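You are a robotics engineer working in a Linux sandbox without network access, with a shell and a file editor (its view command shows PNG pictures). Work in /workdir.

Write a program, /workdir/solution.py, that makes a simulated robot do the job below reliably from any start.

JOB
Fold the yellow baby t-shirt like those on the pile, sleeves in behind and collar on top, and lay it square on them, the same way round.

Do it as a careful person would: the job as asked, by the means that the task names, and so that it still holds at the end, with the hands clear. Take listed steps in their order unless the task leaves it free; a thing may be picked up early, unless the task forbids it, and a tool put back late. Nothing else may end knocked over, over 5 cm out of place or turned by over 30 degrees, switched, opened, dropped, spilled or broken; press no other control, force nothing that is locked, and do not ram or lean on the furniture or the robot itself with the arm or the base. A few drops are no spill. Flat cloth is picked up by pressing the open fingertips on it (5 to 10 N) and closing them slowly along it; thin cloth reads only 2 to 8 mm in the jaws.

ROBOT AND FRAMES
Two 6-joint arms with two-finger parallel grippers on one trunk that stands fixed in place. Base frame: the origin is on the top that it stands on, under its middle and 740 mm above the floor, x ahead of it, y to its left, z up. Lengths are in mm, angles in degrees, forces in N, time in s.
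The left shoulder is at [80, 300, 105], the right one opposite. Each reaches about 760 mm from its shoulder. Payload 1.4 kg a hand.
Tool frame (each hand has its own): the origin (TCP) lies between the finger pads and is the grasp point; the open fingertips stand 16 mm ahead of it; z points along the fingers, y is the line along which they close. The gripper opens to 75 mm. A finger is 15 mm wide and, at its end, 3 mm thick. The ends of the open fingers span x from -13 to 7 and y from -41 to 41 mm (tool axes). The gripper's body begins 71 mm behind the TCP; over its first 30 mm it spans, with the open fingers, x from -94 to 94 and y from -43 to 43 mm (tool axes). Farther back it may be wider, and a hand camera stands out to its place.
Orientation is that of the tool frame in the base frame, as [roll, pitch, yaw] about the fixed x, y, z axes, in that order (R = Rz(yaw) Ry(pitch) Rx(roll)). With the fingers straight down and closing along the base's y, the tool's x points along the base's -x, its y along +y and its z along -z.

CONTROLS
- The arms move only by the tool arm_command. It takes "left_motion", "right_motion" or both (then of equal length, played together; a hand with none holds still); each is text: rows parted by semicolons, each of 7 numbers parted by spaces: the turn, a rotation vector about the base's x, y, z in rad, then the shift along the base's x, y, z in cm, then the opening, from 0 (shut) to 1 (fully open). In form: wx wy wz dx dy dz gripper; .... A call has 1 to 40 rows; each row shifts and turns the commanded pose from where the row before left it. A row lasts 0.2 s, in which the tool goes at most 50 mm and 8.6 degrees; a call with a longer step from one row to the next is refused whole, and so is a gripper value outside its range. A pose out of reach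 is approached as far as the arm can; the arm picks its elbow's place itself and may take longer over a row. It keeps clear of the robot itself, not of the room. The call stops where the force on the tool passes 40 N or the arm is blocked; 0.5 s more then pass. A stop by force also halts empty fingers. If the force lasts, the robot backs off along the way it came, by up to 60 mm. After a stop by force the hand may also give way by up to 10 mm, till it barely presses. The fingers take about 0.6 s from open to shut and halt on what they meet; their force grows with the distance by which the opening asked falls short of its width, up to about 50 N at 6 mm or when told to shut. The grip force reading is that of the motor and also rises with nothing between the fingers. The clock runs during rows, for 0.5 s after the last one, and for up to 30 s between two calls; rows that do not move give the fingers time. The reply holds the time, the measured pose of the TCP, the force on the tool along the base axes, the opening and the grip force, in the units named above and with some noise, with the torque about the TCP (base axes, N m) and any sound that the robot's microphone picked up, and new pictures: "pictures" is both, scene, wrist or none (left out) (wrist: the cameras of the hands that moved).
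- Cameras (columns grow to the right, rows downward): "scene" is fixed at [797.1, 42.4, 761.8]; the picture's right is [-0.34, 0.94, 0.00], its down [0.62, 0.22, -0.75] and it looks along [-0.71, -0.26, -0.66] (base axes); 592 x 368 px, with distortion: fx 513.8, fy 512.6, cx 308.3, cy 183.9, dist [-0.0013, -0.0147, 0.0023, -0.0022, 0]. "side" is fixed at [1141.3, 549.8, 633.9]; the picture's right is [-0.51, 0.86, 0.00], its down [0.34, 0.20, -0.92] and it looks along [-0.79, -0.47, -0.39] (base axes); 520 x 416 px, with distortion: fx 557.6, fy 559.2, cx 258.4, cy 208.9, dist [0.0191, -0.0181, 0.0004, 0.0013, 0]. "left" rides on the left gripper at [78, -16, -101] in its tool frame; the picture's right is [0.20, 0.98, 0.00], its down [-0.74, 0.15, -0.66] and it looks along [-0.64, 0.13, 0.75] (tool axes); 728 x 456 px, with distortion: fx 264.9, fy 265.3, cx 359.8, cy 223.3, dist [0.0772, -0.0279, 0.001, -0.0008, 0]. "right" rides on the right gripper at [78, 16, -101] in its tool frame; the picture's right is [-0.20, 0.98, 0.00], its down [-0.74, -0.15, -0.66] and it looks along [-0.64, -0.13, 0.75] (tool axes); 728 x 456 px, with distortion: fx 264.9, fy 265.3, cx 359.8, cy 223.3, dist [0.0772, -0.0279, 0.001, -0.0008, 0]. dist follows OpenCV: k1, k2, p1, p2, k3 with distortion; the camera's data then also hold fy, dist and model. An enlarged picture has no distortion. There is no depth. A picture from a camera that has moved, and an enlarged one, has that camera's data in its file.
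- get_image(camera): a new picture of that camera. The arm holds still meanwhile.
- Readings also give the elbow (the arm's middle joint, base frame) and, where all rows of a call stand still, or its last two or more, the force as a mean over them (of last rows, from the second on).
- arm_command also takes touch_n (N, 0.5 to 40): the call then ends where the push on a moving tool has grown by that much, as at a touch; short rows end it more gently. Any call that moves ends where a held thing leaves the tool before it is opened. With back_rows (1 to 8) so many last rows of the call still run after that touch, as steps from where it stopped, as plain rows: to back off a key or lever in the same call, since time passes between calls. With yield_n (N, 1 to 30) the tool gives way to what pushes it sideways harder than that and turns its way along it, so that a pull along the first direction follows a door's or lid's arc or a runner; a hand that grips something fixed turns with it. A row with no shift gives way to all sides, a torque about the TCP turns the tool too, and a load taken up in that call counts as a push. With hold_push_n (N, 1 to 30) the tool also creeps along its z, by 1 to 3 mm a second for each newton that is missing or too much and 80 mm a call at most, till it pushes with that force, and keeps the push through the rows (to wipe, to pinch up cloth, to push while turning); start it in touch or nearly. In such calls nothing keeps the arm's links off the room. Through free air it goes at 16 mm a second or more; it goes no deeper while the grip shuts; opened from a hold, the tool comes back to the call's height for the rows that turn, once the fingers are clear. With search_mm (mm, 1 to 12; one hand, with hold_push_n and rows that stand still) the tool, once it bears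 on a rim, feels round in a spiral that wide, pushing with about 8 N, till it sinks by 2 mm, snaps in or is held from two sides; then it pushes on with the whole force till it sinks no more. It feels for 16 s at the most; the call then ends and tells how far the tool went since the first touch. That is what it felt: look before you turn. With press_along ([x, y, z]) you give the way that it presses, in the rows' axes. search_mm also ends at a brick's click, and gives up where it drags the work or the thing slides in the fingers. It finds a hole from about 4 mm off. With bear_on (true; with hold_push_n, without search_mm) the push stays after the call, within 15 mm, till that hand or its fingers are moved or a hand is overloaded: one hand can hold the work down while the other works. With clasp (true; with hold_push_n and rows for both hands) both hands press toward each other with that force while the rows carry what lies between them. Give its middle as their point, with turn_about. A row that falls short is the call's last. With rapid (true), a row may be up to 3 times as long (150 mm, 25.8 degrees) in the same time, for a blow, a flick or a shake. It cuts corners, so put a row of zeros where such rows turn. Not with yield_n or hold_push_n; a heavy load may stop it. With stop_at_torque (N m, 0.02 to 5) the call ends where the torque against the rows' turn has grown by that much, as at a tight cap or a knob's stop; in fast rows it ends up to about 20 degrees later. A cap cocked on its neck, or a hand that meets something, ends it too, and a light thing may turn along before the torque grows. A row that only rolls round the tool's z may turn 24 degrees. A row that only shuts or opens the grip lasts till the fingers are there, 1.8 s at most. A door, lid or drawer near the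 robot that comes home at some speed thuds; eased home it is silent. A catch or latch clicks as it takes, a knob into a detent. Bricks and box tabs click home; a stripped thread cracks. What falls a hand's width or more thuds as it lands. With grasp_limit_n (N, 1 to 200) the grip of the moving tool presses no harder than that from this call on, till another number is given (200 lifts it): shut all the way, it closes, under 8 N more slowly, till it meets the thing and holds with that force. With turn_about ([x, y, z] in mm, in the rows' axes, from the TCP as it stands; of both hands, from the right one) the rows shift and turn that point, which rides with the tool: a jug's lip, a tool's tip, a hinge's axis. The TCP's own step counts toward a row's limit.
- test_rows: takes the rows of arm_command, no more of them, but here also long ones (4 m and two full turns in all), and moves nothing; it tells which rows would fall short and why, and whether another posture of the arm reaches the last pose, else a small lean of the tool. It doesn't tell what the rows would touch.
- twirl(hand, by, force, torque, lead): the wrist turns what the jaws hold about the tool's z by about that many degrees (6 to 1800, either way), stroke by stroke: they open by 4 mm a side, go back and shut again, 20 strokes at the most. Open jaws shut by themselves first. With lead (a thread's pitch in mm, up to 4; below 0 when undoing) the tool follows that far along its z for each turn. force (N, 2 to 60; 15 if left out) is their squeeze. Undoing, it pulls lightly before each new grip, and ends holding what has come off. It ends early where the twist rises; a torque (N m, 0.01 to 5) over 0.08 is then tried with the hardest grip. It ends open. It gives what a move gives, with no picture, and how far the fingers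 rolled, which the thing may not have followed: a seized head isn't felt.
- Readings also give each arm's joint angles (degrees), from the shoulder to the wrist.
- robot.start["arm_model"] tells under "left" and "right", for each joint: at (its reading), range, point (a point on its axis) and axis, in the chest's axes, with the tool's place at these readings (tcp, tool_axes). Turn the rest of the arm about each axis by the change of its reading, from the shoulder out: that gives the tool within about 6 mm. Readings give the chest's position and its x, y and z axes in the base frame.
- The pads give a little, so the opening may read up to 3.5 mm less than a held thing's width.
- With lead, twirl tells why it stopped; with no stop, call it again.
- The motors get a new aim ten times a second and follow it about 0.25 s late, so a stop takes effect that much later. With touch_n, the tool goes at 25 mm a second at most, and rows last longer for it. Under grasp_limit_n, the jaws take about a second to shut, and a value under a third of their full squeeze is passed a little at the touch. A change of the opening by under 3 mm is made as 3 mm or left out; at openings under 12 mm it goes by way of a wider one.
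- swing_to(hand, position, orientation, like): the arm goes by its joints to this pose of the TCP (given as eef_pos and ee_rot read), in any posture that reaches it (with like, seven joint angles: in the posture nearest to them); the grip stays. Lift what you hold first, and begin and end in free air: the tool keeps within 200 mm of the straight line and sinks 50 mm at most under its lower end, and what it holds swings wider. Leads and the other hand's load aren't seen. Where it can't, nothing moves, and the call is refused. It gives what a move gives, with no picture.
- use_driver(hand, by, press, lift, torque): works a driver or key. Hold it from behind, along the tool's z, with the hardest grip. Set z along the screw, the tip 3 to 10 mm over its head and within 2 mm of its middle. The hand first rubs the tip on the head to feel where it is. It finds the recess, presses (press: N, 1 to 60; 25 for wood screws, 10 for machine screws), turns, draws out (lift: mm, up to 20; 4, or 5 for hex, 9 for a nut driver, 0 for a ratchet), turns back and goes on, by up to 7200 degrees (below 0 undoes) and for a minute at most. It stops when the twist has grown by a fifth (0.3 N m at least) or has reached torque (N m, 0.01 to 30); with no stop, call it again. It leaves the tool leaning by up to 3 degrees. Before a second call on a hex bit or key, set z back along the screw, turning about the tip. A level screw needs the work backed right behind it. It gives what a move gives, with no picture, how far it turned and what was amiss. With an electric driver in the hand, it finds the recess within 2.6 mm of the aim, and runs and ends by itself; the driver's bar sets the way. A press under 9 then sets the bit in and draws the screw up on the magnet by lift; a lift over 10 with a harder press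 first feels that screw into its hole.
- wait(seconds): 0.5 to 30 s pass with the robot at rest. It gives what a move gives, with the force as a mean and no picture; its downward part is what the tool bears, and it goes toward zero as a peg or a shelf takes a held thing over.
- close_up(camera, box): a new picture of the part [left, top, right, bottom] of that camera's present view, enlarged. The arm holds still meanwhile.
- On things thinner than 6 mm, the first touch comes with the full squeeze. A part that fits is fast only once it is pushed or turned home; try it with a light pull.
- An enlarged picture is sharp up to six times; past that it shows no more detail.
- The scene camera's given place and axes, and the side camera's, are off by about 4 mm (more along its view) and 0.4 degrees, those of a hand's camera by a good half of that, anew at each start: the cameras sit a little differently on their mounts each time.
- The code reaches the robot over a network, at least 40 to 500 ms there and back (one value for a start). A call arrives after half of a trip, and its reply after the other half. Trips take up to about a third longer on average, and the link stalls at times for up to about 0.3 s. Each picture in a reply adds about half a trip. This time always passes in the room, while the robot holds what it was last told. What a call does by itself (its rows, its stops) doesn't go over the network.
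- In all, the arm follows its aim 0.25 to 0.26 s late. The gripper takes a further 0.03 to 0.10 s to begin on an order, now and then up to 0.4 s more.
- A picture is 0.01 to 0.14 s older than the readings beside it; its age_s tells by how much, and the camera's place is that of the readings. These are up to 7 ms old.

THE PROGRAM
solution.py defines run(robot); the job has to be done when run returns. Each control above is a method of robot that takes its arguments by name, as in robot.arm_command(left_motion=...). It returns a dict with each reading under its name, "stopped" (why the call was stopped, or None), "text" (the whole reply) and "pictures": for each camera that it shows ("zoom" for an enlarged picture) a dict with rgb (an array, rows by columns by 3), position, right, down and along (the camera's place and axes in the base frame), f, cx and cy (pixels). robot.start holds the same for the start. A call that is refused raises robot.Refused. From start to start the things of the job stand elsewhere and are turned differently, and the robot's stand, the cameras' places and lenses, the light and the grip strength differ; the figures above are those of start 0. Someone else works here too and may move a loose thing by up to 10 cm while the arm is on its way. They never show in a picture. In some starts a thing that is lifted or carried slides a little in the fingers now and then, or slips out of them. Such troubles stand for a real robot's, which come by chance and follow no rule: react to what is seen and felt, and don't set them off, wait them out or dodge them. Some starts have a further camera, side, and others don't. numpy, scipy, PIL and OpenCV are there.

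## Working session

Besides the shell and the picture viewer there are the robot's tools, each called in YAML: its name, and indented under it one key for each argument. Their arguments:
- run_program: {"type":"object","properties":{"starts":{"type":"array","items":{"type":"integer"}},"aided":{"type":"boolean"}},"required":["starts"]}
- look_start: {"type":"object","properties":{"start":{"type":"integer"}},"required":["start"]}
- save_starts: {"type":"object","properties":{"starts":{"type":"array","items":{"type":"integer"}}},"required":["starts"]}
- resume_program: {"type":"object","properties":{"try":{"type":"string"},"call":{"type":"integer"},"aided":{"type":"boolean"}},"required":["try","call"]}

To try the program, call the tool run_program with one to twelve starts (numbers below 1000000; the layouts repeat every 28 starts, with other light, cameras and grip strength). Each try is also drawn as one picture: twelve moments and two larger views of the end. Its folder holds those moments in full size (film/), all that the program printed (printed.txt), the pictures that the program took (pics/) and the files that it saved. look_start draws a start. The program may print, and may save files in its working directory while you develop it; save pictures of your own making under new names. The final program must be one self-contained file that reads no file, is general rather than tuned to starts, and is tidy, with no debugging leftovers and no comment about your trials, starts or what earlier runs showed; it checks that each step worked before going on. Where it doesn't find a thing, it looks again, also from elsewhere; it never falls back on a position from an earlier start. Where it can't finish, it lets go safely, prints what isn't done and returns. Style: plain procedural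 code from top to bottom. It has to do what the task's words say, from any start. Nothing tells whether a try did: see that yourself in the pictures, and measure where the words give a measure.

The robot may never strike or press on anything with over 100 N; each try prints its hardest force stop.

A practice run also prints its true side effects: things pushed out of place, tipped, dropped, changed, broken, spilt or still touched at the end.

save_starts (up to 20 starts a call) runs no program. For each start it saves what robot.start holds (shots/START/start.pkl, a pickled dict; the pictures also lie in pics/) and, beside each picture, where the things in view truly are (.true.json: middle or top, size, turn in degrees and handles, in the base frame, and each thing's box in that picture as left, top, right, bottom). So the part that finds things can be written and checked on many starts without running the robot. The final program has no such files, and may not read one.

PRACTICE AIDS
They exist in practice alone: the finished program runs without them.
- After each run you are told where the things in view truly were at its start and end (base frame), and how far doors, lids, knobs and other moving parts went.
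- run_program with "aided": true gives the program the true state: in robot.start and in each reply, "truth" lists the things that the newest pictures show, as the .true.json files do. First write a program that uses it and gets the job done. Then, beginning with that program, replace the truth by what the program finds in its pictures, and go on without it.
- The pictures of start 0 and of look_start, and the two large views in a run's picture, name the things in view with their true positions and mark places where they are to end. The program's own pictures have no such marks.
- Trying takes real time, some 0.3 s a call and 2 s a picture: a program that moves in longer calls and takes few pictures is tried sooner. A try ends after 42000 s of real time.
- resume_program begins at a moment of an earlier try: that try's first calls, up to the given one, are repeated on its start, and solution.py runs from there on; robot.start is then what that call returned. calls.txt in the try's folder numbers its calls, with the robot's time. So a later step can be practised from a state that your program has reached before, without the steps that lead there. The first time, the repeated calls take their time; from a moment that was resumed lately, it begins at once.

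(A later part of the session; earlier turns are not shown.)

```bash
cd /workdir && ls src tools runs | head -100 && wc -l src/*
```

```text
runs:
004_start0
005_start0
005_start15
005_start8
005_start9
006_start0
006_start15
006_start8
006_start9
007_start0
007_start15
007_start20
007_start3
007_start7
007_start9
008_start0
008_start1
008_start10
008_start14
008_start2
008_start3
008_start4
008_start5
008_start6
008_start7
008_start8
008_start9
009_start0
009_start1
010_start0
010_start1
010_start3
010_start9
011_start6
012_start6
013_start6
014_start6
015_start0
015_start11
015_start14
015_start2
015_start5
015_start6
015_start7
015_start9
016_start6
017_start6
018_start6
019_start6
020_start6
021_start6
022_start6
023_start6
024_start6
025_start6
026_start6
027_start6
028_start6
029_start6
030_start6
031_start6
032_start6
033_start6

src:
act.py
dbg.py
e1.py
e10.py
e11.py
e12.py
e13.py
e14.py
e15.py
e16.py
e2.py
e3.py
e4.py
e5.py
e6.py
e7.py
e8.py
e9.py
ex.py
fit.py
kin.py
lib0.py
mot.py
off6.py
top.py
vis.py

tools:
cal.py
cam.py
errors.json
fitcol.py
grip.py
lg.sh
  169 src/act.py
   43 src/dbg.py
   20 src/e1.py
   77 src/e10.py
   76 src/e11.py
   81 src/e12.py
   27 src/e13.py
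    8 src/e14.py
   12 src/e15.py
   24 src/e16.py
   47 src/e2.py
   18 src/e3.py
   52 src/e4.py
   49 src/e5.py
   43 src/e6.py
   68 src/e7.py
   88 src/e8.py
   14 src/e9.py
   22 src/ex.py
   82 src/fit.py
  167 src/kin.py
   47 src/lib0.py
  135 src/mot.py
    1 src/off6.py
  100 src/top.py
  129 src/vis.py
 1599 total
```

```bash
cd /workdir && cat src/kin.py src/mot.py
```

```text
"""Folds the yellow baby t-shirt and lays it on the pile."""
import itertools

import cv2
import numpy as np
from scipy import ndimage
from scipy.optimize import least_squares, minimize
from scipy.spatial import cKDTree
from scipy.spatial.transform import Rotation

HANDS = ("left", "right")
SIDE = {"left": 1.0, "right": -1.0}
OTHER = {"left": "right", "right": "left"}
UP = np.array([0.0, 0.0, 1.0])
state = {}


class Failed(Exception):
    """The job cannot be finished."""


# ---------------------------------------------------------------- geometry

def rot(axis, degrees):
    angle = np.radians(degrees)
    i = "xyz".index(axis)
    j, k = (i + 1) % 3, (i + 2) % 3
    matrix = np.zeros(np.shape(angle) + (3, 3))
    matrix[..., i, i] = 1.0
    matrix[..., j, j] = matrix[..., k, k] = np.cos(angle)
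    matrix[..., k, j], matrix[..., j, k] = np.sin(angle), -np.sin(angle)
    return matrix


def length(v):
    return np.linalg.norm(v, axis=-1)


def unit(v):
    return np.asarray(v, float) / np.maximum(length(v), 1e-9)[..., None]


def heading(v):
    return np.degrees(np.arctan2(np.asarray(v)[..., 1], np.asarray(v)[..., 0]))


def toward(degrees):
    return np.stack([np.cos(np.radians(degrees)), np.sin(np.radians(degrees))], -1)


def wrap(degrees):
    return (degrees + 180.0) % 360.0 - 180.0


def at(xy, z):
    return np.array([xy[0], xy[1], z], float)


def turn_between(a, b):
    return Rotation.from_matrix(b @ a.T).as_rotvec()


def frame_at(origin, degrees):
    """A level frame: its origin, and its two axes as rows."""
    return np.asarray(origin, float), toward(np.array([degrees, degrees + 90.0]))


def out_of(frame, points):
    return frame[0] + np.asarray(points, float) @ frame[1]


def into(frame, points):
    return (np.asarray(points, float) - frame[0]) @ frame[1].T


# ---------------------------------------------------------------- the arms

UPPER_ARM, FOREARM, WRIST, HAND = 264.0, 252.2, 73.3, np.array([42.5, 0.0, 167.2])
JOINT_LOW = np.array([-145.0, -85.0, 8.0, -72.0, -85.0, -115.0])
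JOINT_HIGH = np.array([145.0, 115.0, 158.0, 99.5, 85.0, 115.0])
FINGERTIPS = np.array([-3.0, 0.0, 16.0])  # the middle between them, in the tool's frame
HAND_BALLS = np.array([(-14, 0, -11, 14), (-52, 38, -70, 12), (-52, -38, -70, 12), (-88, 42, -100, 14), (-90, -36, -78, 14),
                       (-4, 34, -62, 12), (-4, -34, -62, 12), (84, -20, -106, 14), (-45, 0, -95, 36), (-45, 0, -150, 37),
                       (-47, 0, -195, 37)], float)
MAST = np.linspace([0.0, 0.0, 20.0], [0.0, 0.0, 740.0], 19), np.r_[68.0, 52.0, np.full(17, 27.0)]
# How an arm and its camera differ from what the readings tell, and the usual sizes of these errors.
JOINT_OFFSETS, FOOT_SHIFT, CAMERA_TURN, CAMERA_SHIFT = slice(0, 6), slice(6, 9), slice(9, 12), slice(12, 15)
USUAL_ERRORS = np.array([0.5, 1.0, 1.0, 4.0, 2.0, 4.0, 15.0, 5.0, 5.0, 0.3, 0.3, 0.3, 3.0, 3.0, 3.0])


def arm_base(hand):
    return np.array([60.0, 300.0 * SIDE[hand], 105.0]) + state["errors"][hand][FOOT_SHIFT]


def bearing(hand, point):
    return heading(np.asarray(point)[..., :2] - arm_base(hand)[:2])


def tool_axes(yaw, tilt=(0.0, 0.0)):
    """Fingers down and turned by yaw, then tilted toward the level vector tilt by its length in degrees."""
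    way = heading(tilt)
    return rot("z", way) @ rot("y", -length(tilt)) @ rot("z", yaw - way) @ np.diag([-1.0, 1.0, -1.0])


def joints_for(hand, p, axes):
    """Joint angles (between the links) of poses, and their margins to the limits in degrees."""
    c = p - axes @ HAND - arm_base(hand)
    azimuth = heading(c)
    local = rot("z", -azimuth) @ axes
    sideways = np.degrees(np.arcsin(np.clip(local[..., 1, 2], -1, 1)))
    pitch = np.degrees(np.arctan2(local[..., 0, 2], local[..., 2, 2])) % 360.0
    roll = heading((rot("x", sideways) @ rot("y", -pitch) @ local)[..., 0])
    r = length(c[..., :2]) - 20.0 - WRIST * np.sin(np.radians(pitch))
    z = c[..., 2] - WRIST * np.cos(np.radians(pitch))
    span = np.hypot(r, z)
    bend = np.arccos(np.clip((span ** 2 - UPPER_ARM ** 2 - FOREARM ** 2) / (2 * UPPER_ARM * FOREARM), -1, 1))
    shoulder = np.degrees(np.arctan2(r, z) - np.arctan2(FOREARM * np.sin(bend), UPPER_ARM + FOREARM * np.cos(bend)))
    bend = np.degrees(bend)
    q = np.stack([azimuth, shoulder, bend, pitch - shoulder - bend, sideways, roll], -1)
    read = q - state["errors"][hand][JOINT_OFFSETS]
    spare = (UPPER_ARM + FOREARM - span[..., None]) / 2.0 - 4.0
    return q, np.concatenate([np.minimum(read - JOINT_LOW, JOINT_HIGH - read), spare], -1)


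def arm_points(hand, q):
    """Shoulder, elbow, wrist, hand's root and TCP, and the tool's axes, at these joint angles."""
    plane, pitches = rot("z", q[..., 0]), np.cumsum(q[..., 1:4], -1)
    points = [arm_base(hand) + plane[..., 0] * 20.0]
    for i, link in enumerate((UPPER_ARM, FOREARM, WRIST)):
        points.append(points[-1] + link * (plane @ rot("y", pitches[..., i]))[..., 2])
    axes = plane @ rot("y", pitches[..., 2]) @ rot("x", -q[..., 4]) @ rot("z", q[..., 5])
    return np.stack(points + [points[-1] + axes @ HAND], -2), axes


def arm_balls(hand, q):
    """Centres and radii of balls that cover an arm: 8 up to the elbow, 8 from there to the wrist, then the hand's."""
    points, axes = arm_points(hand, q)
    foot = np.broadcast_to(arm_base(hand) - 90.0 * UP, points[..., 0, :].shape)
    chain = [foot, points[..., 0, :], points[..., 1, :], points[..., 2, :]]
    links = [np.linspace(a, b, count, endpoint=False, axis=-2) for a, b, count in zip(chain, chain[1:], (2, 6, 6))]
    own = points[..., 4:, :] + (HAND_BALLS[:, :3] * [1.0, SIDE[hand], 1.0]) @ np.swapaxes(axes, -1, -2)
    motor = points[..., 3, :] - 66.0 * (rot("z", q[..., 0]) @ rot("y", q[..., 1:4].sum(-1)))[..., 0]
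    radii = np.r_[45.0, 48.0, 60.0, np.full(11, 44.0), 52.0, 37.0, HAND_BALLS[:, 3]]
    return np.concatenate(links + [points[..., 2:3, :], motor[..., None, :], own], -2), radii


def gaps(a, b):
    """How far each ball of a is from the nearest one of b."""
    squares = (a[0] ** 2).sum(-1)[..., None] + (b[0] ** 2).sum(-1)[..., None, :] - 2.0 * a[0] @ np.swapaxes(b[0], -1, -2)
    return (np.sqrt(np.abs(squares)) - b[1]).min(-1) - a[1]


def room_for(hand, p, axes):
    """How freely the arm holds these poses (its joints' margins and its gaps to itself, mast and table), and its balls."""
    q, margins = joints_for(hand, p, axes)
    centres, radii = arm_balls(hand, q)
    own = gaps((centres[..., 16:, :], radii[16:]), (centres[..., :7, :], radii[:7])).min(-1)
    mast = gaps((centres[..., 8:, :], radii[8:]), MAST).min(-1)
    table = (centres[..., 17:, 2] - radii[17:]).min(-1)
    return np.concatenate([margins, np.stack([own - 10.0, mast, table], -1) / 2.0 - 5.0], -1), (centres, radii)


def tcp_for(tips, axes, opening=0.0):
    """The TCP that puts the fingertips' middle over these points, and the lowest tip at their height."""
    p = tips - axes @ FINGERTIPS
    p[..., 2] += 10.0 * np.abs(axes[..., 2, 0]) + (opening / 2.0 + 2.0) * np.abs(axes[..., 2, 1])
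    return p


# ---------------------------------------------------------------- moving

PARKED = {"left": np.array([25.0, -20.0, 75.0, 85.0, 0.0, -40.0]),
          "right": np.array([-25.0, -20.0, 75.0, 85.0, 0.0, 40.0])}
JAW = 75.0
APART = 14.0  # the least gap between the two arms


def offset(hand, p, axes, sign):
    """The pose to which the joints' offsets (sign 1) or their reverse (sign -1) take this one."""
    q = joints_for(hand, p, axes)[0]
    points, turns = arm_points(hand, np.array([q, q + sign * state["errors"][hand][JOINT_OFFSETS]]))
    return p + points[1, -1] - points[0, -1], turns[1] @ turns[0].T @ axes


def as_read(hand, p, axes):
    p, axes = offset(hand, p, axes, -1)
    return p - state["errors"][hand][FOOT_SHIFT], axes


def reading(hand, reply=None):
    reply = reply or state["last"]
    return (np.array(reply[hand + "_eef_pos"], float),
            Rotation.from_euler("xyz", reply[hand + "_ee_rot"], degrees=True).as_matrix())


def pose(hand, reply=None):
    p, axes = reading(hand, reply)
    return offset(hand, p + state["errors"][hand][FOOT_SHIFT], axes, 1)


def lag(hand):
    """From where the hand has come to rest to where it is commanded."""
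    return state["aim"][hand][0] - reading(hand)[0]


def joints(hand):
    return joints_for(hand, *pose(hand))[0]


def width(hand):
    return state["last"][hand + "_width"]


def begin(robot):
    state.clear()
    state.update(robot=robot, last=robot.start, errors={hand: 0.0 * USUAL_ERRORS for hand in HANDS})
    state["aim"] = {hand: reading(hand) for hand in HANDS}
    state["opening"] = {hand: JAW if width(hand) > 20 else 0.0 for hand in HANDS}


def send(rows, **options):
    """Plays each hand's rows of (turn, shift, opening); tells whether all of them ran."""
    text = {hand + "_motion": "; ".join(" ".join("%.4f" % v for v in [*turn, *(shift / 10.0), opening / JAW])
                                        for turn, shift, opening in steps) for hand, steps in rows.items()}
    reply = state["last"] = state["robot"].arm_command(**text, **options)
    whole = not reply["stopped"] and "out of reach" not in reply["text"]
    for hand, steps in rows.items():
        p, axes = state["aim"][hand]
        for turn, shift, opening in steps:
            p, axes = p + shift, Rotation.from_rotvec(turn).as_matrix() @ axes
        if "hold_push_n" in options:
            p = at(p, reading(hand)[0][2] - 5.0)
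        state["aim"][hand] = (p, axes) if whole else reading(hand)
        state["opening"][hand] = opening if whole or width(hand) > 12.0 else 0.0
    log(rows, options, reply)
    return whole


def move(paths, speed=48.0, rest=0, pictures="none", **options):
    """Takes each hand through its (position, axes, opening); both reach their n-th one together."""
    turn_step = 0.0029 * max(speed, 50.0)
    now = dict(state["aim"])
    rows = {hand: [] for hand in paths}
    for goals in zip(*paths.values()):
        legs = {}
        for hand, (p, axes, opening) in zip(paths, goals):
            p, axes = as_read(hand, p, axes)
            legs[hand] = turn_between(now[hand][1], axes), p - now[hand][0], opening
            now[hand] = p, axes
        count = max(max(length(turn) / turn_step, length(shift) / speed) for turn, shift, _ in legs.values())
        count = max(1, int(np.ceil(count)))
        for hand, (turn, shift, opening) in legs.items():
            rows[hand] += [(turn / count, shift / count, opening)] * count
    for steps in rows.values():
        steps += [(np.zeros(3), np.zeros(3), steps[-1][2])] * rest
    total = len(next(iter(rows.values())))
    if speed > 50.0:
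        options["rapid"] = True
    return all(send({hand: steps[first:first + 40] for hand, steps in rows.items()},
                    pictures=pictures if first + 40 >= total else "none", **options) for first in range(0, total, 40))


def sweep(stations):
    """The joint angles of both arms in small steps through these stations."""
    steps = {hand: [] for hand in HANDS}
    for start, end in zip(stations, stations[1:]):
        longest = 0.0
        for hand in HANDS:
            points, axes = arm_points(hand, np.linspace(start[hand], end[hand], 9))
            turns = Rotation.from_matrix(axes[1:] @ np.swapaxes(axes[:-1], 1, 2)).magnitude()
            longest = max(longest, 8 * length(np.diff(points[:, -1], axis=0)).max() / 85.0, 8 * turns.max() / 0.24)
        for hand in HANDS:
            steps[hand] += list(np.linspace(start[hand], end[hand], int(longest) + 2)[1:])
    return {hand: np.array(q) for hand, q in steps.items()}


def swing_path(goals):
    """A way for both arms to these joint angles (a hand with none stays) that keeps them clear of each other."""
    start = {hand: joints(hand) for hand in HANDS}
    end = {**start, **goals}
    detours = [[], *([{**start, hand: end[hand]}] for hand in HANDS), *([{**start, hand: PARKED[hand]},
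               {**end, hand: PARKED[hand]}] for hand in HANDS), [PARKED]]
    found = []
    for detour in detours:
        steps = sweep([start, *detour, end])
        apart = gaps(*(arm_balls(hand, steps[hand]) for hand in HANDS)).min(-1)
        found.append((min(apart.min() - min(apart[-1], APART + 6.0), 0.0), -len(apart), steps))
    steps = max(found, key=lambda way: way[:2])[2]
    return {hand: [(points[-1], axes) for points, axes in zip(*arm_points(hand, steps[hand]))] for hand in HANDS}


def swing(goals, opening=0.0, **options):
    """Moves the arms through free air to these joint angles, and sets the opening at the end."""
    for attempt in range(3):
        paths = {hand: [(*step, opening if i >= len(path) - 3 else state["opening"][hand]) for i, step in enumerate(path)]
                 for hand, path in swing_path(goals).items()}
        if move(paths, speed=100.0, **options):
            return
        for hand in HANDS:
            p, axes = pose(hand)
            move({hand: [(p + 30.0 * (UP + at(toward(bearing(hand, p) + 60.0 * SIDE[hand]), 0.0)), axes, JAW / 2)]})
    raise Failed("the arms do not get to where they are sent")
```

```bash
cd /workdir && cat src/act.py src/dbg.py src/ex.py src/e15.py src/off6.py
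```

```text
# ---------------------------------------------------------------- planning a pinch and a carry

SCOOP = 2.0  # this tilt sets the outer finger on the table while the inner one is on the cloth
PINCH = 2  # the number of the stop at which the fingers close


def stop(xy, z, turn=0.0, tilt=(0.0, 0.0)):
    """A place of the fingertips, with the hand's turn since the pinch and its wished tilt."""
    return [xy[0], xy[1], z, turn, *tilt]


def task(spot, inward, way, opening=44.0, slack=30.0, floor=0.0, thick=10.0, brush=0.0, edge=True, firm=0.05):
    """One hand's part in an action: pinch at spot, closing along inward give or take slack, and carry along way.

    At an edge the inner finger is set on spot. The opened fingers leave along their length, after brushing
    over the cloth by brush. firm tells how much it matters that the hand turns as way says.
    """
    away = np.array([way[-1], way[-1]], float)
    away[:, :3] += np.c_[-brush * unit(away[:, 4:]) - [[0.2], [1.0]] * away[:, 4:], [10.0, 55.0]]
    stops = [np.array(stop(spot, floor + z)) for z in (thick + 65.0, thick + 14.0, 0.0)]
    for goal in np.array(way, float):
        count = max(length(goal[:3] - stops[-1][:3]) / 96.0, abs(goal[3] - stops[-1][3]) / 25.0)
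        stops += list(np.linspace(stops[-1], goal, int(count) + 2)[1:])
    return dict(spot=np.asarray(spot, float), inward=unit(inward), stops=np.array([*stops, *away]), opening=opening,
                slack=slack, edge=edge, firm=firm)


def route_for(hand, job, sense, angles):
    """An arm's places, axes, room and balls for its hand's (yaw, lean, tilt) at each stop, and how awkward these are."""
    stops, (yaw, lean, tilt) = job["stops"], np.moveaxis(angles, -1, 0)
    inward = sense * toward(yaw + 90.0)
    slant = lean[..., None] * toward(yaw) + tilt[..., None] * inward
    axes = tool_axes(yaw, slant)
    opening = job["opening"] * (np.arange(len(stops)) <= PINCH)
    places = tcp_for(stops[:, :3], axes, opening)
    places[..., :2] -= inward * job["edge"] * opening[:, None] / 2.0
    twist = yaw - stops[:, 3]
    awkward = [0.02 * lean, 0.02 * tilt, 0.08 * ((slant * unit(stops[:, 4:])).sum(-1) - length(stops[:, 4:])),
               0.08 * (yaw[..., [PINCH]] - yaw_for(hand, job, sense)), 0.05 * lean[..., [PINCH]],
               job["firm"] * (twist[..., -5:] - twist[..., [PINCH]])]
    steady = np.r_[0.3, 1.0, 0.3, np.full(len(stops) - 6, 0.12), 0.5, 0.3]
    awkward += [steady * np.diff(angle) for angle in (twist, lean, tilt)]
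    return places, axes, *room_for(hand, places, axes), np.concatenate(awkward, -1)


def yaw_for(hand, job, sense):
    way = bearing(hand, job["spot"])
    return way + wrap(heading(job["inward"]) - 90.0 * sense - way)


def refined(jobs, senses):
    """(cost, jobs, each hand's places and axes) with the least awkward angles that leave the arms room, or None."""
    count = len(next(iter(jobs.values()))["stops"])
    start, free = np.zeros((2, len(jobs), count, 3))
    for i, (hand, job) in enumerate(jobs.items()):
        ways = bearing(hand, job["stops"])
        rolls = np.clip(yaw_for(hand, job, senses[i]) + job["stops"][:, 3] - ways, -100.0, 100.0)
        start[i], free[i] = np.c_[ways + rolls, 20.0 * toward(-rolls) * [1.0, senses[i]]], (100.0, 80.0, 80.0)
        start[i, PINCH], free[i, PINCH] = (yaw_for(hand, job, senses[i]), 0.0, SCOOP * job["edge"]), (job["slack"], 45.0, 0.1)
        if abs(start[i, PINCH, 0] - ways[PINCH]) > 112.0 + job["slack"]:
            return None

    def judged(x):
        angles = x.reshape(-1, *start.shape)
        routes = [route_for(hand, jobs[hand], senses[i], angles[:, i]) for i, hand in enumerate(jobs)]
        balls = [route[3] for route in routes] + [arm_balls(hand, PARKED[hand]) for hand in HANDS if hand not in jobs]
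        room = np.concatenate([route[2] for route in routes] + [(gaps(*balls)[..., 8:] - APART) / 2.0], -1).reshape(len(angles), -1)
        return np.concatenate([np.maximum(0.0, 6.0 - room)] + [route[4] for route in routes], -1), room, routes

    def slopes(x):
        faults = judged(np.vstack([x, x + 0.01 * np.eye(len(x))]))[0]
        return (faults[1:] - faults[0]).T / 0.01

    fit = least_squares(lambda x: judged(x)[0][0], start.ravel(), slopes, ((start - free).ravel(), (start + free).ravel()),
                        ftol=3e-3, max_nfev=40)
    _, room, routes = judged(fit.x)
    state["why"] = state.get("why", []) + [(list(jobs), senses, round(fit.cost), room.reshape(count, -1).min(1).round(), room.reshape(count, -1).argmin(1), fit.nfev)]
    return (fit.cost, jobs, {hand: (route[0][0], route[1][0]) for hand, route in zip(jobs, routes)}) if room.min() > 1.5 else None


def best_plan(choices):
    """The best plan for any of these choices, each of which gives one hand or both a task."""
    plans = [refined(jobs, senses) for jobs in choices for senses in itertools.product((1.0, -1.0), repeat=len(jobs))]
    return min(filter(None, plans), key=lambda plan: plan[0], default=None)


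# ---------------------------------------------------------------- pinching and carrying

def near(spot, radius):
    mask = np.zeros(CELLS, np.uint8)
    return cv2.circle(mask, [int(i) for i in cell(spot)[::-1]], radius, 1, -1) > 0


def local_shift(camera, mask, spot, height):
    """How far from its place in mask this camera sees the shirt's outline near spot, and the share that still differs."""
    cloth, seen = cloth_in(camera, height)
    window = seen & near(spot, 55)
    return best_shift(mask, cloth, window, 12.0) if window.any() else (np.zeros(2), 1.0)


def approach(jobs, routes):
    """Brings the open fingers over their spots; the other arm waits aside."""
    goals = {**PARKED, **{hand: joints_for(hand, places[0], axes[0])[0] for hand, (places, axes) in routes.items()}}
    swing(goals, max(job["opening"] for job in jobs.values()), rest=2, pictures="wrist")
    return {camera["hand"]: camera for camera in cameras_in(state["last"])}


def holds(hand):
    return width(hand) > 1.0 and state["last"][hand + "_grip_force"] > 3.5


def pinch(jobs, routes):
    """Presses the open fingertips on the cloth and closes them along it; tells whether each hand has got some."""
    move({hand: [(places[1], axes[PINCH], jobs[hand]["opening"])] for hand, (places, axes) in routes.items()})
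    move({hand: [(places[PINCH] + at(0.8 * lag(hand), height), axes[PINCH], jobs[hand]["opening"]) for height in (14.0, 0.0)]
          for hand, (places, axes) in routes.items()})
    rows = {}
    for hand, job in jobs.items():
        along = at(routes[hand][1][PINCH, :, 1], 0.0)
        along *= np.sign(along[:2] @ job["inward"])
        say("  inner finger off", hand, (pose(hand)[0] + pose(hand)[1] @ FINGERTIPS + along * job["edge"] * job["opening"] / 2)[:2] - job["spot"], "along", along)
        rows[hand] = [(np.zeros(3), 0.5 * along * side, job["opening"]) for side in (-1, 1) * 3]
        shares = np.r_[np.linspace(1.0, 0.0, 1 + round(job["opening"] / 11.0))[1:], 0.0]
        rows[hand] += [(np.zeros(3), (3.5 if job["edge"] else 1.2 * (-1) ** i) * along, share * job["opening"]) for i, share in enumerate(shares)]
    if not send(rows, hold_push_n=state.get("push", 9.0), press_along=[0, 0, -1]):
        move({hand: [(pose(hand)[0] + dz * UP, pose(hand)[1], 0.0) for dz in (0.5, 1.0, 1.5)] for hand in jobs})
    return all(map(holds, jobs))


def opening_steps(p, axes, opening=24.0):
    """Opens the fingers in place, without pressing the lower one down."""
    return [(p + (rise + opening / 2.0 * abs(axes[2, 1])) * UP, axes, opening) for rise in (0.0, 2.0)]


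def let_go(hands):
    paths = {}
    for hand in hands:
        p, axes = pose(hand)
        paths[hand] = opening_steps(p, axes, 40.0) + [(p + 45.0 * UP, axes, 40.0)]
    move(paths)


def act(planned, mask=None):
    """Does a planned action: looks closely, pinches, carries and lets go. Tells whether all of it went through."""
    _, jobs, routes = planned
    cameras = approach(jobs, routes)
    for hand, job in jobs.items():
        if mask is not None:
            shift, misfit = local_shift(cameras[hand], mask, job["spot"], job["stops"][1:3, 2].mean() - 5.0)
            say("close look", hand, job["spot"], shift, round(float(misfit), 2))
    if not pinch(jobs, routes):
        let_go(jobs)
        return False
    paths = {}
    for hand, (places, axes) in routes.items():
        paths[hand] = [(p, a, 0.0) for p, a in zip(places[3:-2], axes[3:-2])]
        paths[hand] += opening_steps(*paths[hand][-1][:2]) + [(p, a, 24.0) for p, a in zip(places[-2:], axes[-2:])]
    if state.get("peek"):
        n = len(places) - 5
        for part in (slice(0, n - 6), slice(n - 6, n - 4), slice(n - 4, n)):
            move({hand: path[part] for hand, path in paths.items()})
            truth("side", "peek")
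        paths = {hand: path[n:] for hand, path in paths.items()}
    if move(paths):
        return True
    let_go(jobs)
    return False

import time, pickle, json
np.set_printoptions(precision=1, suppress=True, linewidth=200)
T0 = time.time()
def say(*a):
    with open('log.txt', 'a') as f: print(*a, file=f)
def log(rows, options, r):
    s = ' | '.join('%s %s lag%s F%s w%.1f' % (h[0], np.round(pose(h)[0] + pose(h)[1] @ FINGERTIPS).astype(int), np.round(lag(h)).astype(int), np.round(r[h + '_wrist_force']).astype(int), width(h)) for h in rows)
    keys = tuple(k + ':' for k in r if 'reach' not in k and 'sound' not in k) + ('left joints allow', 'right joints allow')
    extra = [l for l in r['text'].split('\n') if not l.startswith(keys)]
    say('  t%.1f real%.0f n%d %s %s %s %s' % (r['time_s'], time.time() - T0, len(next(iter(rows.values()))), s, {k: v for k, v in options.items() if k != 'pictures'} or '', r['stopped'] or '', ' '.join(extra)[:300]))
    with open('replies.txt', 'a') as f: print(r['text'], '\n', file=f)
    note(r)
def note(r):
    for t in r.get('truth', []) or []:
        if t['name'] == 'baby t-shirt': state['truth'] = t
        if t['name'].startswith('folded') and t['centre'][2] > 20: state['true pile'] = t
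def truth(cam='scene', tag=''):
    for c in (cam, 'side', 'scene'):
        r = state['robot'].get_image(camera=c)
        state['truth'] = None; note(r)
        if state['truth']: break
    t = state['truth']
    say('TRUTH', tag, {k: (np.round(v).astype(int).tolist() if isinstance(v, list) else v) for k, v in t.items() if k in ('own_corners', 'neck', 'lies_open', 'top_z', 'centre')})
    return t
def shown(rgb, mask=None, marks=()):
    im = np.clip(rgb * 125, 0, 255).astype(np.uint8).copy()
    if mask is not None: im[mask & ~grown(mask, -1)] = (255, 0, 255)
    for k, m in enumerate(marks):
        c = cell(m); cv2.circle(im, (int(c[1]), int(c[0])), 4, [(255, 0, 0), (0, 0, 255), (0, 255, 0), (0, 255, 255), (255, 255, 255), (0, 0, 0)][k % 6], -1)
    (x0, y0), (x1, y1) = cell([50, -420]), cell([570, 340])
    return im[x0:x1, y0:y1][::-1, ::-1]
def keep(tag, cameras, mask=None, marks=()):
    n = state['kept'] = state.get('kept', 0) + 1
    views = [top_view(c) for c in cameras]
    rgb = views[0][0].copy()
    for v, s in views[1:]: rgb[~views[0][1] & s] = v[~views[0][1] & s]
    cv2.imwrite('top%02d_%s.png' % (n, tag), shown(rgb, mask, marks)[:, :, ::-1])
    pickle.dump(dict(cameras=cameras, truth=state.get('truth'), marks=marks), open('top%02d_%s.pkl' % (n, tag), 'wb'))
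    t = state.get('truth')
    say('KEPT', n, tag, 'area', None if mask is None else int(mask.sum()), t and {k: (np.round(v).astype(int).tolist() if isinstance(v, list) else v) for k, v in t.items() if k in ('own_corners', 'neck', 'lies_open', 'top_z')})
def why(choices=None):
    for w in state.pop('why', []): say('WHY', *w)

def edge(mask, frame, u, side):
    q = into(frame, points_of(mask)); return side * (side * q[np.abs(q[:, 0] - u) < 5, 1]).max()
def ends(mask, frame, v):
    q = into(frame, points_of(mask)); u = q[np.abs(q[:, 1] - v) < 5, 0]; return u.min(), u.max()
def do(tag, choices, cams, mask):
    state['why'] = []; p = best_plan(choices)
    keep(tag, cams, mask, [j['spot'] for j in (p[1] if p else choices[0]).values()] + [j['stops'][-3, :2] for j in (p[1] if p else choices[0]).values()])
    if p is None: why(choices); raise Failed('no plan ' + tag)
    state['did'] = p[1]; say(tag, 'cost', p[0]); ok = act(p, mask); say(tag, 'ok', ok)
    return ok
def first():
    r = state['robot'].start
    return cameras_in(r) if state['last'] is r and 'left' in r['pictures'] and r['time_s'] > 1 else survey()
def run(robot):
    begin(robot); note(robot.start); state['errors'] = {h: np.array(OFF[h]) for h in HANDS}; state['f'] = frame_at((150.3, -50), -2.2)
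    state['true pile'] = dict(centre=[275, 166, 30], yaw=95)
    try: steps()
    except Failed as e: print(e)
    except SystemExit: return
    cams = survey(); keep('end', cams, shirt_mask(cams)); truth('side')
    print('real', int(time.time() - T0))

def zlay():
    cams = first(); mask = shirt_mask(cams); f = state['f']; jobs = {}; q = into(f, points_of(mask)); top = q[:, 0].max(); state['peek'] = True
    t = state['true pile']; P = frame_at(t['centre'][:2], t['yaw'] - 90); T = wrap(t['yaw'] - 90 - heading(f[1][0]))
    mid = (edge(mask, f, top - 40, 1) + edge(mask, f, top - 40, -1)) / 2
    for h in HANDS:
        v = SIDE[h] * 56; u = top - 30
        A = lambda a, z: stop(out_of(f, (u - a, mid + v)), z); B = lambda a, z, t=0: stop(out_of(P, (a, v)), z, T, P[1][0] * t)
        way = [A(55, 50), A(130, 150), A(220, 270), B(-65, 335), B(-65, 330), B(-55, 295), B(20, 245), B(90, 175), B(60, 135), B(10, 105, 15), B(-22, 85, 30), B(-33, 64, 40)]
        jobs[h] = task(out_of(f, (top - 58, edge(mask, f, top - 58, SIDE[h]) - SIDE[h] * 24)), -SIDE[h] * f[1][1], way, 50.0, 40.0, thick=30.0)
    return do('z', [jobs], cams, mask)
def steps(): zlay() or zlay()
OFF = {'left': [-0.48, 0.24, 0.257, -1.419, 1.833, 0.025, -4.678, -0.839, -2.316, -0.113, 0.053, -0.014, 3.401, 0.304, -8.829], 'right': [0.028, 0.496, 0.796, -2.559, -1.072, -4.962, -6.283, 5.429, -0.855, 0.189, 0.443, -0.045, 2.637, 1.472, -8.225]}
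```

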